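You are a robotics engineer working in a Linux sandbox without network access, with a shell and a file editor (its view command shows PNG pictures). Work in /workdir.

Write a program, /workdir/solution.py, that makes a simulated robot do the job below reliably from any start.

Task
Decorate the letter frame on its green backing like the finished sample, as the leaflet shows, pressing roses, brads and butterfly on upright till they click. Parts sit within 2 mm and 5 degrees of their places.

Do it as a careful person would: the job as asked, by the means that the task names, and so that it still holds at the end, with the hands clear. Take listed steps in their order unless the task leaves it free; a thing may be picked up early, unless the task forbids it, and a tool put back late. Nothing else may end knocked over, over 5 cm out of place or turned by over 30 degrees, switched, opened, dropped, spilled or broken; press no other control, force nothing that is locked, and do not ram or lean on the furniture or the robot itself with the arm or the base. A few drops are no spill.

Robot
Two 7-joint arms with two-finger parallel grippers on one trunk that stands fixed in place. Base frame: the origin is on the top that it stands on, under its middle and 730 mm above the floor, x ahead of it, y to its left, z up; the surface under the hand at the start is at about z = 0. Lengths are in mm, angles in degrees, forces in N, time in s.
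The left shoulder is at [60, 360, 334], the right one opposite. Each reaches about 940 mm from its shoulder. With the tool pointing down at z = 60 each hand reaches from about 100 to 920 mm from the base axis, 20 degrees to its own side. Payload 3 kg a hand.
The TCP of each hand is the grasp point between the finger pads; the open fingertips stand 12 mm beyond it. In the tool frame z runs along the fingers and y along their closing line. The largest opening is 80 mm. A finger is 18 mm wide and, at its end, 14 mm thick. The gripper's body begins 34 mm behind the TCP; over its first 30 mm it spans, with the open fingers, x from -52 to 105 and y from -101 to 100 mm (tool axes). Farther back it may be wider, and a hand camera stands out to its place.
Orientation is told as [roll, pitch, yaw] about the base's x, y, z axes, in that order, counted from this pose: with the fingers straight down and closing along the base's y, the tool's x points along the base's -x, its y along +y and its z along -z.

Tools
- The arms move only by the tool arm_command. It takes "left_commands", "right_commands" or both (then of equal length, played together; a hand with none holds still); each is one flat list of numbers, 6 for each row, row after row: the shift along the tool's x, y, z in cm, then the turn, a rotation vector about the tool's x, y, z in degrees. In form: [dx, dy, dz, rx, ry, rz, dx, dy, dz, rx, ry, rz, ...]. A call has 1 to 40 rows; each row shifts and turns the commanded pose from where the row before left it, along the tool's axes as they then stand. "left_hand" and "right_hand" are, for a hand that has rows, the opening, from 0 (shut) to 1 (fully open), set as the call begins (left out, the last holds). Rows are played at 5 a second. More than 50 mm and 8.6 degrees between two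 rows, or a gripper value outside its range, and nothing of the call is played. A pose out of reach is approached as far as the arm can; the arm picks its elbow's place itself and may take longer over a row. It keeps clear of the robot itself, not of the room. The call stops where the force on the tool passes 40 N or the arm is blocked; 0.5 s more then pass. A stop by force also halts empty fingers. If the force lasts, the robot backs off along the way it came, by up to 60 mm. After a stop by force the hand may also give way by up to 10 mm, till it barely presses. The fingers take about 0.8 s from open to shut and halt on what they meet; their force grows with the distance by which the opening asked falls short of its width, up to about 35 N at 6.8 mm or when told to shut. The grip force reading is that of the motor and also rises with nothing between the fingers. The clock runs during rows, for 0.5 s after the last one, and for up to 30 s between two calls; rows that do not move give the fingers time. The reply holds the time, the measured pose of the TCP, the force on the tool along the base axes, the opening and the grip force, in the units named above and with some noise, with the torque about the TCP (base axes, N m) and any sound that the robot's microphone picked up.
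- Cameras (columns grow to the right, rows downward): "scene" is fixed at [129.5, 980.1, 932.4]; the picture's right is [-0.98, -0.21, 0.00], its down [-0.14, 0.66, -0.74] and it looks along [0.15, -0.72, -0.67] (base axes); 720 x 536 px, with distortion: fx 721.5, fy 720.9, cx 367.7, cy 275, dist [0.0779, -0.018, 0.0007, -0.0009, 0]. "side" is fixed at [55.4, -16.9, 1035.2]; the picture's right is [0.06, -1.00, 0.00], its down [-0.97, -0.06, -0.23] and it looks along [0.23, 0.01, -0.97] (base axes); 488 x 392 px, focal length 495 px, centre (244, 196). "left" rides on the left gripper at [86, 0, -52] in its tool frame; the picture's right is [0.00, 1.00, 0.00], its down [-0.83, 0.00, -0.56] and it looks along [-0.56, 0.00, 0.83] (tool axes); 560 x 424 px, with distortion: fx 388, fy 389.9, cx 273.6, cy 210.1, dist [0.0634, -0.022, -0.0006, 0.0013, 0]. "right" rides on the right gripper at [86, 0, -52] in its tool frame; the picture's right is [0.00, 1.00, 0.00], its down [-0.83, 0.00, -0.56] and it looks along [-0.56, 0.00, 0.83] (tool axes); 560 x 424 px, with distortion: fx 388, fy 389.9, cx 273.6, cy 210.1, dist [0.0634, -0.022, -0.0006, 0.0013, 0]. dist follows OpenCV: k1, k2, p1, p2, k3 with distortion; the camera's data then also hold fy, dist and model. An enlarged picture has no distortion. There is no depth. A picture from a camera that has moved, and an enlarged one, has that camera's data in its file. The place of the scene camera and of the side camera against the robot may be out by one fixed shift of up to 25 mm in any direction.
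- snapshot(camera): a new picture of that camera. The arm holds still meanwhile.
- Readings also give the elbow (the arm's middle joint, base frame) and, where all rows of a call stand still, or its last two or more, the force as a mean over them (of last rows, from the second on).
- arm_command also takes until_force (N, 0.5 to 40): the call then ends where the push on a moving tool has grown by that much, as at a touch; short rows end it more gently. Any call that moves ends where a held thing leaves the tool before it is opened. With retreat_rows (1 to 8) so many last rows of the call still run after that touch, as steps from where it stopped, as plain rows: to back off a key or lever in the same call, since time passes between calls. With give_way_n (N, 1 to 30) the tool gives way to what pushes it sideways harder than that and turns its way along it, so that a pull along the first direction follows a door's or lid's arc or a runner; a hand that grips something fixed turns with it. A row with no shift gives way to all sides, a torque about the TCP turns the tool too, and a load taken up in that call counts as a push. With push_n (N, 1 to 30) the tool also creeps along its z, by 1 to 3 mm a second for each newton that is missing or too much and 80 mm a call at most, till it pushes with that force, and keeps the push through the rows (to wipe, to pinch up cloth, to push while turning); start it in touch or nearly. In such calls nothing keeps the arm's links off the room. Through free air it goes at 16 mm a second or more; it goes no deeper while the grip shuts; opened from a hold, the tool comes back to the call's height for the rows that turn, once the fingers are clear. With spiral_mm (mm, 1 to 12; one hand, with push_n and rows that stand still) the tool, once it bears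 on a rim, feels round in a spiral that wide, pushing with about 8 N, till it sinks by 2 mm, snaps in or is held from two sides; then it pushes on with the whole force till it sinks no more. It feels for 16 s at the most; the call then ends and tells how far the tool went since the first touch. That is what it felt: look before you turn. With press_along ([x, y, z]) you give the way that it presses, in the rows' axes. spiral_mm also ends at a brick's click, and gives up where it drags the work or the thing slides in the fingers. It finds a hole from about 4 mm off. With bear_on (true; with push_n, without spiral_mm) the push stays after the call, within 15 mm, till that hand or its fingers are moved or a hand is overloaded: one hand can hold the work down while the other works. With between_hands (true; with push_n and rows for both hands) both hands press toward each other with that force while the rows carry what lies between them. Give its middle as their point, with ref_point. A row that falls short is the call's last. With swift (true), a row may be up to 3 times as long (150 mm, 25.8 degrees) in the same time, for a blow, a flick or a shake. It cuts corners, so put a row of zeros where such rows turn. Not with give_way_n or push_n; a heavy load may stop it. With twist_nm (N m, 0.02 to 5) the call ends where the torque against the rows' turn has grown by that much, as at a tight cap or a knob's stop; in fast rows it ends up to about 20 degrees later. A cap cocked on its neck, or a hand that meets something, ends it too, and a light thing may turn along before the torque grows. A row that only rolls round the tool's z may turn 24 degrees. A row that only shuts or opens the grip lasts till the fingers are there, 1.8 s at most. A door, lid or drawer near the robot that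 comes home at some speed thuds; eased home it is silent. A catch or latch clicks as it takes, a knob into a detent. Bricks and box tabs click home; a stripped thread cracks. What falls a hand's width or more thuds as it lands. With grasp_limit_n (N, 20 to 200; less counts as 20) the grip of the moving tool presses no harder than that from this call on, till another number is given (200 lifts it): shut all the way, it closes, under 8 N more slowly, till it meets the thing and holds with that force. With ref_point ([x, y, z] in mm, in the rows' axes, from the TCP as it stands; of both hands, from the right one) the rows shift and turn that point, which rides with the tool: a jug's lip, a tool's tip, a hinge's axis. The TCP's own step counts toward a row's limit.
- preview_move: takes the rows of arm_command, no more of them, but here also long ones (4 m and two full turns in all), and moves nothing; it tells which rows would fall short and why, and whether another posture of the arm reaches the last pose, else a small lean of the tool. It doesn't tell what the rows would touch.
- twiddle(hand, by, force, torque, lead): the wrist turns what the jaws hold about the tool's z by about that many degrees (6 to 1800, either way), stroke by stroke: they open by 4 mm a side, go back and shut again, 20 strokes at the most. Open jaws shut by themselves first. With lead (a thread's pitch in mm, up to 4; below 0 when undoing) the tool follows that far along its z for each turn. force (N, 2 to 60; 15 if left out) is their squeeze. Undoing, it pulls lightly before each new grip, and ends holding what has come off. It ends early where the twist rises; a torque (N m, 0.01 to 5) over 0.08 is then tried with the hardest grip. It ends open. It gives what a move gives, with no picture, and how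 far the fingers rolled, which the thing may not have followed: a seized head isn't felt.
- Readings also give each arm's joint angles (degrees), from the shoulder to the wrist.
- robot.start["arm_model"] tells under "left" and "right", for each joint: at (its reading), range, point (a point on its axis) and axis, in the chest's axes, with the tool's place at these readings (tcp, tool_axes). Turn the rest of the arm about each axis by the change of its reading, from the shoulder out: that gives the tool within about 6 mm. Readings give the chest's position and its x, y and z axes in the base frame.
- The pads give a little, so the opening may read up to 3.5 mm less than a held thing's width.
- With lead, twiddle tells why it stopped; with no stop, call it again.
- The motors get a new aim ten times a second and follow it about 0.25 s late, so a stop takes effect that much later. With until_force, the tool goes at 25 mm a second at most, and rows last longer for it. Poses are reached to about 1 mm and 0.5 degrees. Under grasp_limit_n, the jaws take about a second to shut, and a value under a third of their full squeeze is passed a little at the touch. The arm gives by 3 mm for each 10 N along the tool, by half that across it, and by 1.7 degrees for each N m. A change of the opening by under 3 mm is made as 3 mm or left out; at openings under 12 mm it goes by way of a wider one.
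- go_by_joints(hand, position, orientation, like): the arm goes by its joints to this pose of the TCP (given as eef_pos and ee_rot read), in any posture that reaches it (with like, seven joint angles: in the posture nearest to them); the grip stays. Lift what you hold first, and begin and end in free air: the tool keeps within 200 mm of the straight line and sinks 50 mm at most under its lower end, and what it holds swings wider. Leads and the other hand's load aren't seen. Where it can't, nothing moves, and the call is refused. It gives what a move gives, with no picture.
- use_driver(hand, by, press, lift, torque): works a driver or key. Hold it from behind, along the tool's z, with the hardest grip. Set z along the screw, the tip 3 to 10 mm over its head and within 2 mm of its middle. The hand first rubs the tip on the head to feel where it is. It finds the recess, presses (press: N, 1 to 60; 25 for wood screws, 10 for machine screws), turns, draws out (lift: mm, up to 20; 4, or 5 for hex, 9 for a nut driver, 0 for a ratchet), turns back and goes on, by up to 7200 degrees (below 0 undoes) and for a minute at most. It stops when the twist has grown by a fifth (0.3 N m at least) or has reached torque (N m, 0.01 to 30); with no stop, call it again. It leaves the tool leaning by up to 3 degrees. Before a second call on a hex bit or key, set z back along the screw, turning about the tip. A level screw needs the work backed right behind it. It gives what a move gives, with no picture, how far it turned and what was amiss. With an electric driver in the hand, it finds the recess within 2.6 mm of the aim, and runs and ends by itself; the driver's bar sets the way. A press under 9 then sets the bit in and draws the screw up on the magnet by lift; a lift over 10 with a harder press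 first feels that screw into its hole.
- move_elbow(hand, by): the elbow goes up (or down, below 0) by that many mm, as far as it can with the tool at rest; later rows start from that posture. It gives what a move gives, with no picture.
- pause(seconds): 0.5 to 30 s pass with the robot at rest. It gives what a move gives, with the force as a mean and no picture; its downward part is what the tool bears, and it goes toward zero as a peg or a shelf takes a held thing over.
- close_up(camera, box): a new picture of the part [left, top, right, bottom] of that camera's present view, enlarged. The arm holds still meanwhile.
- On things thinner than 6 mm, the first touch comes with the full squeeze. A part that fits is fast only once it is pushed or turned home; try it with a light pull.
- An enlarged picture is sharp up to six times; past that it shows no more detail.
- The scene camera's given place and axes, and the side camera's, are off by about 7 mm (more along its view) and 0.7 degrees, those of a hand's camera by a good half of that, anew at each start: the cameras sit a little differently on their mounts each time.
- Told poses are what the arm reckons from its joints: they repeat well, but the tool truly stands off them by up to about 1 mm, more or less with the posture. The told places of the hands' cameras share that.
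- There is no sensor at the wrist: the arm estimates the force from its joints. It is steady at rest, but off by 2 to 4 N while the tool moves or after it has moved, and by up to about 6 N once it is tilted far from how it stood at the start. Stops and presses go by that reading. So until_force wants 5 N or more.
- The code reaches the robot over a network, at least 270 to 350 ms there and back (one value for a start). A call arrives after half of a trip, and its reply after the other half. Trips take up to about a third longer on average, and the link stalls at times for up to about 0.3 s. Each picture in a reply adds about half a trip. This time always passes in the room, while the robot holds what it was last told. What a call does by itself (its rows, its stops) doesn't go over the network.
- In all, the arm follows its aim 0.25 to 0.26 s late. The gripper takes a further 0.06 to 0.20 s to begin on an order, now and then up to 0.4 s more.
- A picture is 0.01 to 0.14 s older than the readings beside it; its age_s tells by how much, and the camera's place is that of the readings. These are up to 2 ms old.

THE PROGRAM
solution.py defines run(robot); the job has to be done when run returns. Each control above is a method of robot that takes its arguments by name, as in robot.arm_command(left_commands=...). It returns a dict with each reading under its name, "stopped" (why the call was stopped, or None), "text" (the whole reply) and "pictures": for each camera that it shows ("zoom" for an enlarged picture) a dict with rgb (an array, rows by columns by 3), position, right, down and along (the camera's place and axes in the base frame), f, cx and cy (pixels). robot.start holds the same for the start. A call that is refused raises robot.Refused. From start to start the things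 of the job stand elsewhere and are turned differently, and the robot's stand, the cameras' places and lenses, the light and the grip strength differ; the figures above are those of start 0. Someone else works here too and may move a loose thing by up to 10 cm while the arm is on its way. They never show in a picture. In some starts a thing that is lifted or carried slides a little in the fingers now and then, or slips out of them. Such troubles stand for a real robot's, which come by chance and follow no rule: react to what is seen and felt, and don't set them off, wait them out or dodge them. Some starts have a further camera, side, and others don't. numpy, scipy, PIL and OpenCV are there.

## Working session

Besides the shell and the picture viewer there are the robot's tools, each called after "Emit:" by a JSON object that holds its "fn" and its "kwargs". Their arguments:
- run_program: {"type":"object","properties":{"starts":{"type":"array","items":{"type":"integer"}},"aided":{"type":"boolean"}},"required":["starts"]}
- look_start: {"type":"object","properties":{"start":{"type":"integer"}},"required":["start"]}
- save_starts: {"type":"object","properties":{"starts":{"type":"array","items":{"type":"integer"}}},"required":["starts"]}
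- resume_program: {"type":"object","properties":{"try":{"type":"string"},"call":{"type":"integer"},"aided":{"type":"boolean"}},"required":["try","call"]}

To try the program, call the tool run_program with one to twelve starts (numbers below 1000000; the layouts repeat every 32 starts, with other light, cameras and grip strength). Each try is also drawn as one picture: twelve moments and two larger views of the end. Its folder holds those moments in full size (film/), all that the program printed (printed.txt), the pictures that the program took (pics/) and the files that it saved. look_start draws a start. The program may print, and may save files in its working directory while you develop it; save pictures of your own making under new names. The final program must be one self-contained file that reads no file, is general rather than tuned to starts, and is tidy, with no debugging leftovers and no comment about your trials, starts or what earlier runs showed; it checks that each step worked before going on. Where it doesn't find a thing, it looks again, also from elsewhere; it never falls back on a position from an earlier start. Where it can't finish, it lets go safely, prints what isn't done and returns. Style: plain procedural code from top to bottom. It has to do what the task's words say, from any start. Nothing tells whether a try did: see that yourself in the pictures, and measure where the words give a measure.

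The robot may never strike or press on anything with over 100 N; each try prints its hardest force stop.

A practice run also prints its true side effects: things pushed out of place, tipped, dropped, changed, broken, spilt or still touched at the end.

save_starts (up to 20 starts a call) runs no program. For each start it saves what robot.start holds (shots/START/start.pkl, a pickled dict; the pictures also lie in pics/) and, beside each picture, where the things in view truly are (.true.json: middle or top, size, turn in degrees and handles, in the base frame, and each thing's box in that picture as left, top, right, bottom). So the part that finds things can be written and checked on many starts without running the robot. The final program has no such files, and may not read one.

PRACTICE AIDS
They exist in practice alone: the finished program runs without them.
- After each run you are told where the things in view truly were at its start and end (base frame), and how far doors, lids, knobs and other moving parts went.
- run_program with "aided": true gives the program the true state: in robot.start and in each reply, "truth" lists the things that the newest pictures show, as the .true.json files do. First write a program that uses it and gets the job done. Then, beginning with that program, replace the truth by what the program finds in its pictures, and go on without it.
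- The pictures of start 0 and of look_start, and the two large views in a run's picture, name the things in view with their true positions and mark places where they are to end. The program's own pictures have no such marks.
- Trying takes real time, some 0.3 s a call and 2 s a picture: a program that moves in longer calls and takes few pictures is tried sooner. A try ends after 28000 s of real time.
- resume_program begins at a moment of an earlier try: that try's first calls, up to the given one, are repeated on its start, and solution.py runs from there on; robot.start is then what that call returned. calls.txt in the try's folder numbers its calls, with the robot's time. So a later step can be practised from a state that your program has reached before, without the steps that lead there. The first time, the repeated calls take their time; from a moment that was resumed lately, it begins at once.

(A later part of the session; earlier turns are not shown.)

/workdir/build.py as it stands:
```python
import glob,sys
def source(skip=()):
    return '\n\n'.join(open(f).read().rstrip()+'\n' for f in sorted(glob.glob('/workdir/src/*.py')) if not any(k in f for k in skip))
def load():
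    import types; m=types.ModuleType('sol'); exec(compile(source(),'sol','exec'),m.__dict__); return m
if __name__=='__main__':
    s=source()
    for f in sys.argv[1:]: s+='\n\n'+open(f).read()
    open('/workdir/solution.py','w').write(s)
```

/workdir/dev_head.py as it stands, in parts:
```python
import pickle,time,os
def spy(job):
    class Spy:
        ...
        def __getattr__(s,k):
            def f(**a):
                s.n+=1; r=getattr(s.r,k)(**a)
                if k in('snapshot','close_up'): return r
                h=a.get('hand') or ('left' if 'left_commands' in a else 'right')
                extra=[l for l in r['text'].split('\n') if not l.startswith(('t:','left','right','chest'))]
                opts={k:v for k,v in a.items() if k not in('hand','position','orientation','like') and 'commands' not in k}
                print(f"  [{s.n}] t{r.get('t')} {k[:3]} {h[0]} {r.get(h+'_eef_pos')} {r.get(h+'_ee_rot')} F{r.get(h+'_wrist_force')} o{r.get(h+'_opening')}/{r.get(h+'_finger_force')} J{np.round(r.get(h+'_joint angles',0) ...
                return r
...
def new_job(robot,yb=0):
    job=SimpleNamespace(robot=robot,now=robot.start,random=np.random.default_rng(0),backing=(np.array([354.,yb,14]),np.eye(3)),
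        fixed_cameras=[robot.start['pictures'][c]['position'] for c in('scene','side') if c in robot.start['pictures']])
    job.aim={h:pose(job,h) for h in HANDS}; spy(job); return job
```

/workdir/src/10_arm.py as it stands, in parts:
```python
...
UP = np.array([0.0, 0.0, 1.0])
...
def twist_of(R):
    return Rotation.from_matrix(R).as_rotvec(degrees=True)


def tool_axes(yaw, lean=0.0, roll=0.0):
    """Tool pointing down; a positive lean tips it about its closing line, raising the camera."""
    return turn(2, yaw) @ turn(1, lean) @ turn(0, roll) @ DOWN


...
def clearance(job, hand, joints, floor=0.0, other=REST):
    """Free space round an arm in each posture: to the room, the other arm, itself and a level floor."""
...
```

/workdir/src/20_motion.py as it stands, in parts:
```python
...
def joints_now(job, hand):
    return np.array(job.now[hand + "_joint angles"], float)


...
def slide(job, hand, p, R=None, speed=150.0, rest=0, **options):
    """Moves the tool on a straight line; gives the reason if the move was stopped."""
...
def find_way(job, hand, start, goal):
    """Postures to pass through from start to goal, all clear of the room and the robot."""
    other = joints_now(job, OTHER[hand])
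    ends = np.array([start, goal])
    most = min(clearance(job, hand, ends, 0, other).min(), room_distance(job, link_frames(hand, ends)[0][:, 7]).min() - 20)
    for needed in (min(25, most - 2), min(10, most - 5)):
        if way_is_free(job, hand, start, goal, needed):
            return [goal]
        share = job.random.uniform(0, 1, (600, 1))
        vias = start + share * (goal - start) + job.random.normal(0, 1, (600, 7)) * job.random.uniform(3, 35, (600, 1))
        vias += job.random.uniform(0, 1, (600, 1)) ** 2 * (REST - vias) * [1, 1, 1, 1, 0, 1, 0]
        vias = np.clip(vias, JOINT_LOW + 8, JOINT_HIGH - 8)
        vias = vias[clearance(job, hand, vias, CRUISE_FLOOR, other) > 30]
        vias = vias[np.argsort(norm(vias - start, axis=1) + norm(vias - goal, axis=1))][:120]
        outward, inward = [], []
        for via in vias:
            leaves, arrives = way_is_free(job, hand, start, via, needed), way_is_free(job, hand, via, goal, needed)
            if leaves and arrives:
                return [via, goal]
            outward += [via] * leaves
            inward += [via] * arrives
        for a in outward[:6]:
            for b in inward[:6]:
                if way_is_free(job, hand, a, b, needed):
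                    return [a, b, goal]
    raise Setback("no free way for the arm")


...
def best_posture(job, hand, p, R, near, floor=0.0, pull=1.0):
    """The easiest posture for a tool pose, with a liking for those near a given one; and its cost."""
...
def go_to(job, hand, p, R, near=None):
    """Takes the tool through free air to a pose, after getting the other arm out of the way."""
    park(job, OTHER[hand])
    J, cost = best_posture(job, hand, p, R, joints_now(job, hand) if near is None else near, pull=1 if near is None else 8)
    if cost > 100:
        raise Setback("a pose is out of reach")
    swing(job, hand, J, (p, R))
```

```bash
cd /workdir; python3 - <<'E'
s=open('src/20_motion.py').read()
s=s.replace("""            outward += [via] * leaves
            inward += [via] * arrives
""","""            if leaves or arrives:
                (outward if leaves else inward).append(via)
""")
open('src/20_motion.py','w').write(s)
s=open('dev_head.py').read()
s=s.replace("import pickle,time,os\n","import pickle,time,os,builtins\nLOG=open('log.txt','a')\ndef print(*a,**k): builtins.print(*a,**k,file=LOG,flush=True)\n")
s=s.replace("""if not l.startswith(('t:','left','right','chest'))]""","""if not l.startswith(('t:','left_','right_','chest','left joints allow','right joints allow'))]""")
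s=s.replace("if k in('snapshot','close_up'): return r","if k in('snapshot','close_up','preview_move'): return r")
open('dev_head.py','w').write(s)
E
cat > run4.py <<'E'
def prev(job,h,p,R):
    p0,R0=job.aim[h]
    row=list(R0.T@(np.array(p)-p0)/10)+list(twist_of(R0.T@R))
    return job.robot.preview_move(**{h+'_commands':[float(v) for v in row]})['text'].replace('\n',' / ')
def run(robot):
    s=int(os.getcwd().split('start')[-1])%32
    job=new_job(robot,__import__('json').load(open('/workdir/yb.json'))[s])
    go_to(job,'left',np.array([400,-150,120.]),tool_axes(-90))
    for p in ([300,-300,100],[260,-345,100],[229,-345,100],[229,-345,21],[200,-300,21],[160,-200,21],[160,-100,21],[130,0,21],[100,-100,21]):
        for yaw in (-90,-135,0):
            J,c=best_posture(job,'left',np.array(p,float),tool_axes(yaw),joints_now(job,'left'))
            print(p,yaw,None if J is None else (J.round().astype(int).tolist(),clearance(job,'left',J).round()),prev(job,'left',p,tool_axes(yaw)))
    for p,yaw in (([229,-345,101],-135),([229,-345,101],-90),([260,-345,101],-135)):
        try: go_to(job,'left',np.array(p,float),tool_axes(yaw))
        except Setback as e: print('SETBACK',e)
    for p,yaw,lean in (([229,-345,101],-150,-15),([214,-464,101],120,-15),([214,-464,101],30,0),([214,-464,101],-150,0),([160,-425,101],180,-15)):
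        try:
            go_to(job,'right',np.array(p,float),tool_axes(yaw,lean)); print(clearance(job,'right',joints_now(job,'right')),prev(job,'right',p-UP*80,tool_axes(yaw,lean)))
            slide(job,'right',p-UP*45); slide(job,'right',np.array(p,float))
        except Setback as e: print('SETBACK',e,best_posture(job,'right',np.array(p,float),tool_axes(yaw,lean),joints_now(job,'right')))
E
python3 build.py dev_head.py run4.py
```

```text
(no output)
```

Emit:
{"fn": "run_program", "kwargs": {"starts": [11]}}

```text
start 11: the program ran to its end; ended at 46 s after 50 calls; force stops 0; side effects: none; picture: runs/007_start11/film.png
truly, at the start (base frame, mm): crackled frame middle [379.0, 170.0, 17.0], turned 178.0 degrees; dotted letter middle [418.0, -270.0, 13.0], turned -98.0 degrees; curled swirl middle [469.0, -344.0, 11.0], turned 95.0 degrees; long swirl middle [423.0, -471.0, 9.0], turned 28.0 degrees; leaf collar middle [310.0, -272.0, 10.0], turned -90.0 degrees; leaf collar middle [311.0, -357.0, 10.0], turned -65.0 degrees; cream frame rose middle [398.0, -383.0, 16.0], turned 133.0 degrees; pink frame rose middle [214.0, -464.0, 16.0], turned -64.0 degrees; teal frame rose middle [229.0, -345.0, 15.0], turned -136.0 degrees; teal frame rose middle [156.0, -122.0, 10.0], turned -149.0 degrees; teal frame rose middle [156.0, -232.0, 10.0], turned 155.0 degrees; bronze butterfly middle [217.0, 71.0, 13.0], turned 145.0 degrees; brass letter brad middle [197.0, -59.0, 12.0], turned -74.0 degrees; steel letter brad middle [342.0, 26.0, 12.0], turned 105.0 degrees; steel letter brad middle [58.0, -53.0, 6.0], turned -176.0 degrees; pearl brad middle [164.0, 269.0, 8.0], turned -150.0 degrees
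truly, at the end (base frame, mm): crackled frame middle [379.0, 170.0, 17.0], turned 178.0 degrees; dotted letter middle [418.0, -270.0, 13.0], turned -98.0 degrees; curled swirl middle [469.0, -344.0, 11.0], turned 95.0 degrees; long swirl middle [423.0, -471.0, 9.0], turned 28.0 degrees; leaf collar middle [310.0, -272.0, 10.0], turned -90.0 degrees; leaf collar middle [311.0, -357.0, 10.0], turned -65.0 degrees; cream frame rose middle [398.0, -383.0, 16.0], turned 133.0 degrees; pink frame rose middle [214.0, -464.0, 16.0], turned -64.0 degrees; teal frame rose middle [229.0, -345.0, 15.0], turned -136.0 degrees; teal frame rose middle [156.0, -122.0, 10.0], turned -149.0 degrees; teal frame rose middle [156.0, -232.0, 10.0], turned 155.0 degrees; bronze butterfly middle [217.0, 71.0, 13.0], turned 145.0 degrees; brass letter brad middle [197.0, -59.0, 12.0], turned -74.0 degrees; steel letter brad middle [342.0, 26.0, 12.0], turned 105.0 degrees; steel letter brad middle [58.0, -53.0, 6.0], turned -176.0 degrees; pearl brad middle [164.0, 269.0, 8.0], turned -150.0 degrees
```

```bash
cd /workdir; cat $(ls -d runs/* | tail -1)/log.txt | cut -c1-420
```

```text
  [1] t2.2 go_ r [511.1,-263.7,568.9] [-0.2,0.0,11.9] F[-0.1,-0.7,1.9] o80.0/0.0 J[11,-15,1,100,0,95,0] 
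  [2] t4.7 go_ l [399.6,-149.9,120.6] [0.0,0.0,-90.1] F[-0.1,-0.3,-0.1] o80.0/0.0 J[32,30,25,113,-19,40,-21] 
[300, -300, 100] -90 ([53, 46, 21, 89, -20, 49, -9], array([58.])) every row is in reach
[300, -300, 100] -135 ([48, 47, 27, 89, -25, 50, -51], array([75.])) every row is in reach
[300, -300, 100] 0 ([53, 46, 21, 89, -20, 49, 81], array([58.])) every row is in reach
[260, -345, 100] -90 ([55, 53, 26, 79, -26, 55, -3], array([38.])) left hand would fall short: row 1 (row 1: the arm would meet the robot's body; short by 6.0 mm and 0.0 degrees; no clear posture reaches the last pose from here; it does with the tool turned by [0.0, 15.0, 0.0] degrees about the base axes)
[260, -345, 100] -135 ([59, 51, 20, 79, -19, 54, -51], array([33.])) every row is in reach
[260, -345, 100] 0 ([55, 53, 26, 79, -26, 55, 87], array([36.])) every row is in reach
[229, -345, 100] -90 ([60, 50, 21, 82, -20, 52, -3], array([7.])) left hand would fall short: row 1 (row 1: the arm would meet the robot's body; short by 45.0 mm and 0.0 degrees; no clear posture reaches the last pose from here; it does with the tool turned by [0.0, 15.0, 0.0] degrees about the base axes)
[229, -345, 100] -135 ([56, 51, 27, 81, -26, 54, -45], array([41.])) every row is in reach
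[229, -345, 100] 0 ([60, 50, 21, 82, -20, 52, 87], array([5.])) left hand would fall short: row 1 (row 1: the arm would meet the other arm; short by 32.0 mm and 11.0 degrees; no clear posture reaches the last pose from here; it does with the tool turned by [-11.0, 11.0, 0.0] degrees about the base axes)
[229, -345, 21] -90 ([63, 58, 18, 79, -21, 47, -3], array([-0.])) left hand would fall short: row 1 (row 1: the arm would meet the robot's body; short by 48.0 mm and 0.0 degrees; no clear posture reaches the last pose from here)
[229, -345, 21] -135 ([59, 59, 23, 78, -27, 48, -45], array([38.])) every row is in reach
[229, -345, 21] 0 ([63, 58, 18, 79, -21, 47, 87], array([-3.])) left hand would fall short: row 1 (row 1: the arm would meet the robot's body; short by 43.0 mm and 14.0 degrees; no clear posture reaches the last pose from here)
[200, -300, 21] -90 ([59, 51, 21, 94, -26, 40, 3], array([-6.])) left hand would fall short: row 1 (row 1: the arm would meet the robot's body; short by 49.0 mm and 0.0 degrees; no clear posture reaches the last pose from here)
[200, -300, 21] -135 ([55, 52, 26, 94, -31, 41, -39], array([11.])) left hand would fall short: row 1 (row 1: the arm would meet the robot's body; short by 7.0 mm and 1.0 degrees; no clear posture reaches the last pose from here; it does with the tool turned by [11.0, 11.0, 0.0] degrees about the base axes)
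[200, -300, 21] 0 ([67, 49, 12, 95, -15, 38, 87], array([-6.])) left hand would fall short: row 1 (row 1: the arm would meet the robot's body; short by 35.0 mm and 11.0 degrees; no clear posture reaches the last pose from here)
[160, -200, 21] -90 ([57, 38, 20, 120, -28, 27, 9], array([32.])) every row is in reach
[160, -200, 21] -135 ([54, 39, 24, 119, -33, 28, -33], array([41.])) every row is in reach
[160, -200, 21] 0 ([57, 38, 20, 120, -28, 27, 99], array([32.])) left hand would fall short: row 1 (row 1: the arm would meet the robot's body; short by 4.0 mm and 1.0 degrees; no clear posture reaches the last pose from here; it does with the tool turned by [-15.0, 0.0, 0.0] degrees about the base axes)
[160, -100, 21] -90 ([56, 28, 17, 139, -29, 16, 9], array([41.])) every row is in reach
[160, -100, 21] -135 ([45, 30, 26, 138, -42, 19, -27], array([9.])) every row is in reach
[160, -100, 21] 0 ([56, 28, 17, 139, -29, 16, 99], array([41.])) every row is in reach
[130, 0, 21] -90 ([75, 19, 2, 159, -11, 3, -3], array([-25.])) left hand would fall short: row 1 (row 1: the arm would meet the robot's body; short by 7.0 mm and 0.0 degrees; no clear posture reaches the last pose from here; it does with the tool turned by [0.0, 15.0, 0.0] degrees about the base axes)
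[130, 0, 21] -135 ([35, 24, 30, 153, -64, 13, -9], array([-1.])) every row is in reach
[130, 0, 21] 0 ([78, 18, 0, 159, -3, 3, 81], array([-24.])) left hand would fall short: row 1 (row 1: the arm would meet the robot's body; short by 14.0 mm and 4.0 degrees; no clear posture reaches the last pose from here; it does with the tool turned by [-11.0, 11.0, 0.0] degrees about the base axes)
[100, -100, 21] -90 ([58, 28, 21, 140, -35, 16, 21], array([10.])) every row is in reach
[100, -100, 21] -135 ([55, 29, 24, 140, -40, 18, -21], array([-12.])) every row is in reach
[100, -100, 21] 0 ([58, 28, 21, 140, -35, 16, 111], array([3.])) every row is in reach
SETBACK the arm refused a move: it found no way there; nothing moved
SETBACK the arm refused a move: it found no way there; nothing moved
  [32] t17.3 go_ l [260.2,-345.0,101.0] [0.1,0.1,-135.1] F[1.4,-0.8,-1.2] o80.0/0.0 J[59,51,21,79,-20,54,-51] 
  [33] t19.8 go_ l [591.5,182.4,469.2] [4.1,4.1,-33.9] F[0.6,0.3,-2.2] o80.0/0.1 J[24,2,-3,96,-5,86,-13] 
  [34] t21.4 go_ l [511.6,264.8,569.5] [0.0,0.0,-12.0] F[1.3,0.1,-0.7] o80.0/0.0 J[12,-15,0,100,0,95,0] 
  [35] t24.0 go_ r [614.6,-129.0,445.2] [50.5,-1.4,-26.4] F[3.7,1.6,-0.6] o80.0/0.0 J[-3,-9,19,123,61,43,3] 
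  [36] t26.6 go_ r [490.9,-315.7,198.4] [29.4,12.3,-108.2] F[1.3,0.5,0.6] o80.0/0.2 J[-13,-2,33,147,120,-10,10] 
  [37] t28.4 go_ r [228.8,-345.1,101.3] [0.2,-14.9,-150.3] F[0.1,-1.1,1.0] o80.0/0.0 J[-31,13,50,159,154,-30,14] 
[71.68740043] every row is in reach
  [39] t30.0 arm r [228.5,-345.0,55.8] [0.0,-15.1,-150.3] F[-0.3,0.5,0.4] o80.0/0.0 J[-17,22,39,159,140,-24,32] 
  [40] t31.2 arm r [228.8,-344.8,100.8] [0.2,-14.9,-150.2] F[-0.9,-0.6,-0.6] o80.0/0.0 J[-31,13,51,159,154,-30,15] 
  [41] t34.2 go_ r [213.7,-464.3,100.6] [0.0,-15.0,120.1] F[1.4,2.2,0.3] o80.0/0.0 J[-99,22,66,156,155,-32,51] 
[75.21357104] every row is in reach
  [43] t35.9 arm r [213.5,-464.1,55.6] [0.0,-15.1,120.1] F[1.4,0.7,0.2] o80.0/0.0 J[-84,28,52,155,144,-25,62] 
  [44] t37.2 arm r [213.9,-463.6,100.9] [0.1,-14.9,120.2] F[1.6,0.4,-2.7] o80.0/0.1 J[-98,21,66,156,155,-31,51] 
  [45] t39.6 go_ r [213.7,-462.5,101.5] [-9.9,-4.6,-172.0] F[1.9,0.1,0.0] o80.0/0.0 J[-104,20,75,159,150,-29,-7] 
  [46] t41.9 go_ r [214.5,-462.9,102.1] [-5.1,4.5,-105.3] F[0.6,1.2,-0.2] o80.0/0.0 J[-111,20,87,163,142,-27,-62] 
  [47] t44.4 go_ r [214.3,-463.5,101.4] [0.9,3.1,-37.4] F[0.5,0.4,-1.0] o80.0/0.0 J[-116,17,94,165,140,-24,-125] 
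SETBACK the arm refused a move: it found no way there; nothing moved (array([-122.4161653 ,   16.08339599,  104.71780513,  168.74693711,
        133.75359561,  -21.77434822, -183.        ]), np.float64(6.245925779084487))
SETBACK the arm refused a move: it found no way there; nothing moved (array([-122.4161653 ,   16.08339599,  104.71780513,  168.74693711,
        133.75359561,  -21.77434822,   -3.        ]), np.float64(6.761125779084487))
SETBACK the arm refused a move: it found no way there; nothing moved (array([-60.58492293,   5.36694903,  45.62751154, 167.02713712,
       161.77727884, -24.92378668,   3.        ]), np.float64(6.6371210581959454))
```

```bash
cd /workdir && ls && wc -l src/*.py *.py && cat build.py dev_head.py
```

```text
an1.py
an2.py
an3.py
build.py
dev_head.py
kin.py
montage.py
pics
run1.py
run2.py
run3.py
run4.py
runs
shots
solution.py
src
start0
truth.py
v
xlib.py
yb.json
   10 src/00_head.py
  173 src/10_arm.py
  154 src/20_motion.py
   48 an1.py
   33 an2.py
   25 an3.py
    9 build.py
   22 dev_head.py
   46 kin.py
   13 montage.py
   16 run1.py
   22 run2.py
   41 run3.py
   20 run4.py
  385 solution.py
    3 truth.py
   53 xlib.py
 1073 total
import glob,sys
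def source(skip=()):
    return '\n\n'.join(open(f).read().rstrip()+'\n' for f in sorted(glob.glob('/workdir/src/*.py')) if not any(k in f for k in skip))
def load():
    import types; m=types.ModuleType('sol'); exec(compile(source(),'sol','exec'),m.__dict__); return m
if __name__=='__main__':
    s=source()
    for f in sys.argv[1:]: s+='\n\n'+open(f).read()
    open('/workdir/solution.py','w').write(s)
import pickle,time,os,builtins
LOG=open('log.txt','a')
def print(*a,**k): builtins.print(*a,**k,file=LOG,flush=True)
def spy(job):
    class Spy:
        Refused=job.robot.Refused
        def __init__(s,r): s.r=r; s.start=r.start; s.n=0
        def __getattr__(s,k):
            def f(**a):
                s.n+=1; r=getattr(s.r,k)(**a)
                if k in('snapshot','close_up','preview_move'): return r
                h=a.get('hand') or ('left' if 'left_commands' in a else 'right')
                extra=[l for l in r['text'].split('\n') if not l.startswith(('t:','left_','right_','chest','left joints allow','right joints allow'))]
                opts={k:v for k,v in a.items() if k not in('hand','position','orientation','like') and 'commands' not in k}
                print(f"  [{s.n}] t{r.get('t')} {k[:3]} {h[0]} {r.get(h+'_eef_pos')} {r.get(h+'_ee_rot')} F{r.get(h+'_wrist_force')} o{r.get(h+'_opening')}/{r.get(h+'_finger_force')} J{np.round(r.get(h+'_joint angles',0)).astype(int).tolist()}".replace(', ',','),opts or '',*extra)
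                return r
            return f
    job.robot=Spy(job.robot)
def new_job(robot,yb=0):
    job=SimpleNamespace(robot=robot,now=robot.start,random=np.random.default_rng(0),backing=(np.array([354.,yb,14]),np.eye(3)),
        fixed_cameras=[robot.start['pictures'][c]['position'] for c in('scene','side') if c in robot.start['pictures']])
    job.aim={h:pose(job,h) for h in HANDS}; spy(job); return job
```

```bash
cd /workdir && cat src/00_head.py src/10_arm.py src/20_motion.py
```

```text
"""Decorates the letter frame: finds the parts with the hand cameras and sets them on their pegs in the leaflet's order."""
from types import SimpleNamespace

import cv2
import numpy as np
from numpy.linalg import norm
from scipy.optimize import least_squares
from scipy.spatial.transform import Rotation


# ---------------------------------------------------------------- geometry

UP = np.array([0.0, 0.0, 1.0])
DOWN = np.diag([-1.0, 1.0, -1.0])


def turn(axis, degrees):
    """Rotation matrices about x, y or z (axis 0, 1, 2) for one angle or many."""
    a = np.radians(degrees)
    i, j = (axis + 1) % 3, (axis + 2) % 3
    R = np.zeros(np.shape(a) + (3, 3))
    R[..., axis, axis] = 1
    R[..., i, i] = R[..., j, j] = np.cos(a)
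    R[..., j, i] = np.sin(a)
    R[..., i, j] = -np.sin(a)
    return R


def twist(vector):
    """Rotation matrix of a rotation vector in degrees."""
    return Rotation.from_rotvec(vector, degrees=True).as_matrix()


def twist_of(R):
    return Rotation.from_matrix(R).as_rotvec(degrees=True)


def tool_axes(yaw, lean=0.0, roll=0.0):
    """Tool pointing down; a positive lean tips it about its closing line, raising the camera."""
    return turn(2, yaw) @ turn(1, lean) @ turn(0, roll) @ DOWN


def wrap(degrees, period=360.0):
    return (degrees + period / 2) % period - period / 2


def unit(v):
    return v / np.maximum(norm(v, axis=-1, keepdims=True), 1e-9)


def heading(v):
    return np.degrees(np.arctan2(v[1], v[0]))


def tilt_of(R):
    return np.degrees(np.arccos(np.clip(R[2, 2], -1, 1)))


# ---------------------------------------------------------------- the arms' model

HANDS = ("left", "right")
OTHER = {"left": "right", "right": "left"}
MIRROR = {"left": -1.0, "right": 1.0}
SHOULDER = {"left": np.array([60.0, 360.0, 334.0]), "right": np.array([60.0, -360.0, 334.0])}
LINKS = [(0, 0, 0), (0, 0, -90), (0, 316, 90), (82.5, 0, 90), (-82.5, 384, -90), (0, 0, 90), (88, 0, 90)]
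JOINT_LOW = np.array([-164.0, -99, -164, 6, -164, -33, -209])
JOINT_HIGH = np.array([164.0, 99, 164, 174, 164, 179, 119])
REST = np.array([12.0, -15, 0, 100, 0, 95, 0])

# Balls that cover an arm: link, centre in that link's axes, radius. Link 7 is the tool.
BALLS = np.array(
    [(1, 0, 0, z, 62) for z in (-65, 0, 65)]
    + [(2, 0, 0, z, 60) for z in (-230, -170, -110)] + [(2, 35, 35, -55, 58)]
    + [(3, 0, 0, z, 60) for z in (-52, 0, 52)] + [(3, -45, 45, 30, 58)]
    + [(4, 0, 0, -285, 60), (4, 0, 15, -225, 58), (4, 0, 60, -165, 40), (4, 0, 80, -115, 32),
       (4, 0, 80, -65, 38), (4, 0, 65, 0, 54), (4, 0, 0, 0, 54)]
    + [(6, 0, 0, z, 47) for z in (-35, 5, 45, 70)] + [(6, 38, 38, 80, 26), (6, 50, 50, 80, 22)]
    + [(7, 0, y, z, 25) for y in (-80, -48, -16, 16, 48, 80) for z in (-58, -98)]
    + [(7, -36, 0, -56, 21), (7, 55, 0, -74, 12), (7, 87, 0, -54, 20)], float)
BALL_LINK, BALL_RADIUS = BALLS[:, 0].astype(int), BALLS[:, 4]
FINGERTIP = 12.0


def link_frames(hand, joints):
    """Origins and axes of the seven links and the tool for each row of joint readings."""
    s = MIRROR[hand]
    q = np.atleast_2d(joints) * [s, 1, s, -1, s, -1, s] + [0, 0, 0, 0, 0, 180, 45 * s]
    p, R = np.tile(SHOULDER[hand], (len(q), 1)), np.tile(np.eye(3), (len(q), 1, 1))
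    origins, axes = [], []
    for i, (a, d, alpha) in enumerate(LINKS):
        p = p + R[:, :, 0] * a
        R = R @ turn(0, alpha) @ turn(2, q[:, i])
        p = p + R[:, :, 2] * d
        origins.append(p)
        axes.append(R)
    origins.append(p + R[:, :, 2] * 207)
    axes.append(R @ turn(2, 180 - 45 * s))
    return np.stack(origins, 1), np.stack(axes, 1)


def postures(hand, p, R, step=6.0):
    """All joint readings that put the tool at this pose, the last joint taken in steps."""
    s = MIRROR[hand]
    q7 = np.arange(-162, 163, step)
    R6 = R @ turn(2, 45 * s - 180 - q7) @ turn(0, -90)
    v = SHOULDER[hand] - (p - 207 * R[:, 2] - 88 * R6[:, :, 0])
    upper, fore = np.hypot(316, 82.5), np.hypot(384, 82.5)
    bend = (upper ** 2 + fore ** 2 - (v * v).sum(1)) / (2 * upper * fore)
    q4 = np.arccos(np.clip(bend, -1, 1)) - np.arctan(82.5 / 316) - np.arctan(82.5 / 384) - np.pi
    across = np.sign(82.5 - 82.5 * np.cos(q4) - 316 * np.sin(q4))
    v6 = np.einsum("nij,ni->nj", R6, v)
    along = (82.5 * np.sin(q4) - 316 * np.cos(q4) - 384) / np.hypot(v6[:, 0], v6[:, 1])
    ok = (abs(bend) < 1) & (abs(along) < 1)
    q4, q7, R6, v, v6, across, along = (a[ok] for a in (np.degrees(q4), q7, R6, v, v6, across, along))
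    found = []
    for wrist in (1, -1):
        q6 = np.degrees(np.arctan2(v6[:, 0], v6[:, 1]) + wrist * np.arccos(along))
        R5 = R6 @ turn(2, -q6) @ turn(0, -90)
        v5 = np.einsum("nij,ni->jn", R5, v)
        q5 = -np.degrees(np.arctan2(v5[1] * across, v5[0] * across))
        R3 = R5 @ turn(2, -q5) @ turn(0, 90) @ turn(2, -q4) @ turn(0, -90)
        for e in (1, -1):
            q1 = np.degrees(np.arctan2(e * R3[:, 1, 2], e * R3[:, 0, 2]))
            q2 = e * np.degrees(np.arccos(np.clip(R3[:, 2, 2], -1, 1)))
            q3 = np.degrees(np.arctan2(e * R3[:, 2, 1], -e * R3[:, 2, 0]))
            found.append(np.c_[s * q1, q2, s * q3, -q4, s * q5, wrap(180 - q6), s * q7 - 45])
    J = np.concatenate(found)
    return J[((J > JOINT_LOW + 1) & (J < JOINT_HIGH - 1)).all(1)]


def ball_centres(origins, axes):
    return origins[:, BALL_LINK] + np.einsum("nkij,kj->nki", axes[:, BALL_LINK], BALLS[:, 1:4])


def box_distance(c, low, high):
    return norm(np.maximum(np.maximum(np.subtract(low, c), c - high), 0), axis=-1)


def room_distance(job, c):
    """Distance of points from the walls, the leaflet and sample, the pole and the fixed cameras."""
    x, y, z = c[..., 0], c[..., 1], c[..., 2]
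    middle = job.backing[0][1]
    display = np.maximum.reduce([(515 + 0.5 * z - x) / 1.118, z - 272, y - middle - 370])
    rise = np.maximum(z - 120, 0)
    pole = np.hypot(x + 0.09 * rise, y) - 22 - 0.2 * rise
    foot = np.minimum(box_distance(c, (-125, -30, 85), (72, 30, 122)), np.maximum(np.hypot(x, y) - 47, z - 90))
    chair = np.maximum(x + 170, z - 260)
    cameras = [norm(c - place, axis=-1) - 60 for place in job.fixed_cameras]
    return np.minimum.reduce([745 - x, y - middle + 625, display, pole, foot, chair] + cameras)


def column_distance(hand, c):
    """Distance of points from the foot and the column that carry an arm."""
    d = c - SHOULDER[hand] * [1, 1, 0]
    column = np.maximum(np.hypot(d[..., 0], d[..., 1]) - np.interp(d[..., 2], (20, 130), (74, 58)), d[..., 2] - 300)
    return np.minimum(column, box_distance(d, (-140, -70, 0), (-20, 70, 110)) - 25)


def clearance(job, hand, joints, floor=0.0, other=REST):
    """Free space round an arm in each posture: to the room, the other arm, itself and a level floor."""
    c = ball_centres(*link_frames(hand, joints))
    fixed = np.minimum.reduce([room_distance(job, c), column_distance(OTHER[hand], c), c[..., 2] - floor])
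    outer, inner = BALL_LINK >= 4, BALL_LINK <= 2
    fixed[:, outer] = np.minimum(fixed[:, outer], column_distance(hand, c[:, outer]))
    gaps = [(fixed - BALL_RADIUS).min(1)]
    far = ball_centres(*link_frames(OTHER[hand], other))
    wrist = (BALL_LINK >= 6) | (BALL_LINK == 4) & (BALLS[:, 3] > -100)
    pairs = [(c[:, wrist], BALL_RADIUS[wrist], c[:, inner], BALL_RADIUS[inner]), (c, BALL_RADIUS, far, BALL_RADIUS)]
    for a, ra, b, rb in pairs:
        squared = (a * a).sum(2)[:, :, None] + (b * b).sum(2)[:, None] - 2 * a @ b.transpose(0, 2, 1)
        gaps.append((np.sqrt(np.maximum(squared, 0)) - ra[:, None] - rb).min((1, 2)))
    return np.minimum.reduce(gaps)


def strain(hand, joints):
    """How awkward each posture is: near a joint's end, near a singularity, or with the elbow swung out."""
    origins, axes = link_frames(hand, joints)
    spin = axes[:, :7, :, 2]
    jacobian = np.concatenate([np.cross(spin, origins[:, 7:] - origins[:, :7]) / 300, spin], 2)
    weakest = np.linalg.svd(jacobian, compute_uv=False)[:, -1]
    room = np.minimum(joints - JOINT_LOW, JOINT_HIGH - joints) / [15, 12, 15, 9, 15, 12, 20]
    return (4 * (np.maximum(1 - room, 0) ** 2).sum(1) + 6 * np.maximum(1 - weakest / 0.2, 0) ** 2
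            + (joints[:, 2] / 110) ** 2 + (joints[:, 4] / 160) ** 2 + (joints[:, 0] / 130) ** 2)
# ---------------------------------------------------------------- moving

CRUISE_FLOOR = 62.0
STILL = [0.0] * 6


class Setback(Exception):
    """A step did not come off; the caller looks again and tries anew."""


def pose(job, hand):
    """The tool's measured place and axes."""
    turned = Rotation.from_euler("xyz", job.now[hand + "_ee_rot"], degrees=True).as_matrix()
    return np.array(job.now[hand + "_eef_pos"], float), turned @ DOWN


def joints_now(job, hand):
    return np.array(job.now[hand + "_joint angles"], float)


def opening_now(job, hand):
    return job.now[hand + "_opening"]


def force_now(job, hand):
    return np.array(job.now[hand + "_wrist_force"], float)


def play(job, hand, rows, opening=None, **options):
    """One arm_command for one hand."""
    options[hand + "_commands"] = [float(v) for row in rows for v in row]
    if opening is not None:
        options[hand + "_hand"] = float(np.clip(opening / 80, 0, 1))
    job.now = job.robot.arm_command(**options)
    if job.now["stopped"]:
        job.aim[hand] = pose(job, hand)
    return job.now["stopped"]


def slide(job, hand, p, R=None, speed=150.0, rest=0, **options):
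    """Moves the tool on a straight line; gives the reason if the move was stopped."""
    p0, R0 = job.aim[hand]
    R = R0 if R is None else R
    spin = twist_of(R0.T @ R)
    count = int(np.ceil(max(norm(p - p0) / (0.2 * speed), norm(spin) / 8, 1)))
    rows = [np.r_[(R0 @ twist(spin * i / count)).T @ (p - p0) / count / 10, spin / count] for i in range(count)]
    rows += [STILL] * rest
    job.aim[hand] = (np.array(p, float), R)
    for first in range(0, len(rows), 40):
        if play(job, hand, rows[first:first + 40], **options):
            break
    if norm(pose(job, hand)[0] - job.aim[hand][0]) > 6:
        job.aim[hand] = pose(job, hand)
    return job.now["stopped"]


def steer(job, hand, p, R, speed=100.0, tolerance=0.15):
    """Moves the tool to a pose and trims the aim until the readings agree with it."""
    slide(job, hand, p, R, speed, rest=1)
    for _ in range(4):
        here, axes = pose(job, hand)
        if job.now["stopped"] or norm(p - here) > 4:
            raise Setback("the arm did not get to its place")
        if norm(p - here) < tolerance and norm(twist_of(R @ axes.T)) < tolerance:
            return
        slide(job, hand, job.aim[hand][0] + p - here, R @ axes.T @ job.aim[hand][1], rest=1)


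def between(a, b, step=4.0):
    return np.linspace(a, b, int(abs(b - a).max() / step) + 2)


def way_is_free(job, hand, a, b, needed):
    path = between(a, b)
    tips = link_frames(hand, path)[0][:, 7, 2]
    other = joints_now(job, OTHER[hand])
    return (tips.min() >= min(tips[0], tips[-1], CRUISE_FLOOR + 45) - 3
            and room_distance(job, link_frames(hand, path)[0][:, 7]).min() > needed + 20
            and clearance(job, hand, path, CRUISE_FLOOR - needed, other).min() >= needed)


def find_way(job, hand, start, goal):
    """Postures to pass through from start to goal, all clear of the room and the robot."""
    other = joints_now(job, OTHER[hand])
    ends = np.array([start, goal])
    most = min(clearance(job, hand, ends, 0, other).min(), room_distance(job, link_frames(hand, ends)[0][:, 7]).min() - 20)
    for needed in (min(25, most - 2), min(10, most - 5)):
        if way_is_free(job, hand, start, goal, needed):
            return [goal]
        share = job.random.uniform(0, 1, (600, 1))
        vias = start + share * (goal - start) + job.random.normal(0, 1, (600, 7)) * job.random.uniform(3, 35, (600, 1))
        vias += job.random.uniform(0, 1, (600, 1)) ** 2 * (REST - vias) * [1, 1, 1, 1, 0, 1, 0]
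        vias = np.clip(vias, JOINT_LOW + 8, JOINT_HIGH - 8)
        vias = vias[clearance(job, hand, vias, CRUISE_FLOOR, other) > 30]
        vias = vias[np.argsort(norm(vias - start, axis=1) + norm(vias - goal, axis=1))][:120]
        outward, inward = [], []
        for via in vias:
            leaves, arrives = way_is_free(job, hand, start, via, needed), way_is_free(job, hand, via, goal, needed)
            if leaves and arrives:
                return [via, goal]
            if leaves or arrives:
                (outward if leaves else inward).append(via)
        for a in outward[:6]:
            for b in inward[:6]:
                if way_is_free(job, hand, a, b, needed):
                    return [a, b, goal]
    raise Setback("no free way for the arm")


def swing(job, hand, goal, target=None):
    """Takes the arm by its joints to a posture, in legs short enough to keep to the checked way."""
    stops = [joints_now(job, hand)]
    for corner in find_way(job, hand, stops[0], goal):
        stops += list(between(stops[-1], corner, 75.0)[1:])
    origins, axes = link_frames(hand, np.array(stops))
    for i in range(1, len(stops)):
        p, R = target if target and i == len(stops) - 1 else (origins[i, 7], axes[i, 7])
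        angles = Rotation.from_matrix(R @ DOWN).as_euler("xyz", degrees=True)
        try:
            job.now = job.robot.go_by_joints(hand=hand, position=p.tolist(), orientation=angles.tolist(), like=stops[i].tolist())
        except job.robot.Refused as refusal:
            raise Setback(f"the arm refused a move: {refusal}")
        job.aim[hand] = (p, R)
        if job.now["stopped"] or norm(pose(job, hand)[0] - p) > 8:
            job.aim[hand] = pose(job, hand)
            raise Setback("the arm was stopped on its way")


def park(job, hand):
    if abs(joints_now(job, hand) - REST).max() > 5:
        swing(job, hand, REST)


def posture_cost(job, hand, joints, floor=0.0):
    free = clearance(job, hand, joints, floor)
    return strain(hand, joints) + 6 * np.maximum(1 - free / 30, 0) ** 2 + 100 * (free < 3)


def best_posture(job, hand, p, R, near, floor=0.0, pull=1.0):
    """The easiest posture for a tool pose, with a liking for those near a given one; and its cost."""
    J = postures(hand, p, R)
    if not len(J):
        return None, np.inf
    cost = posture_cost(job, hand, J, floor) + pull * (norm(J - near, axis=1) / 150) ** 2
    return J[np.argmin(cost)], cost.min()


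def go_to(job, hand, p, R, near=None):
    """Takes the tool through free air to a pose, after getting the other arm out of the way."""
    park(job, OTHER[hand])
    J, cost = best_posture(job, hand, p, R, joints_now(job, hand) if near is None else near, pull=1 if near is None else 8)
    if cost > 100:
        raise Setback("a pose is out of reach")
    swing(job, hand, J, (p, R))
```

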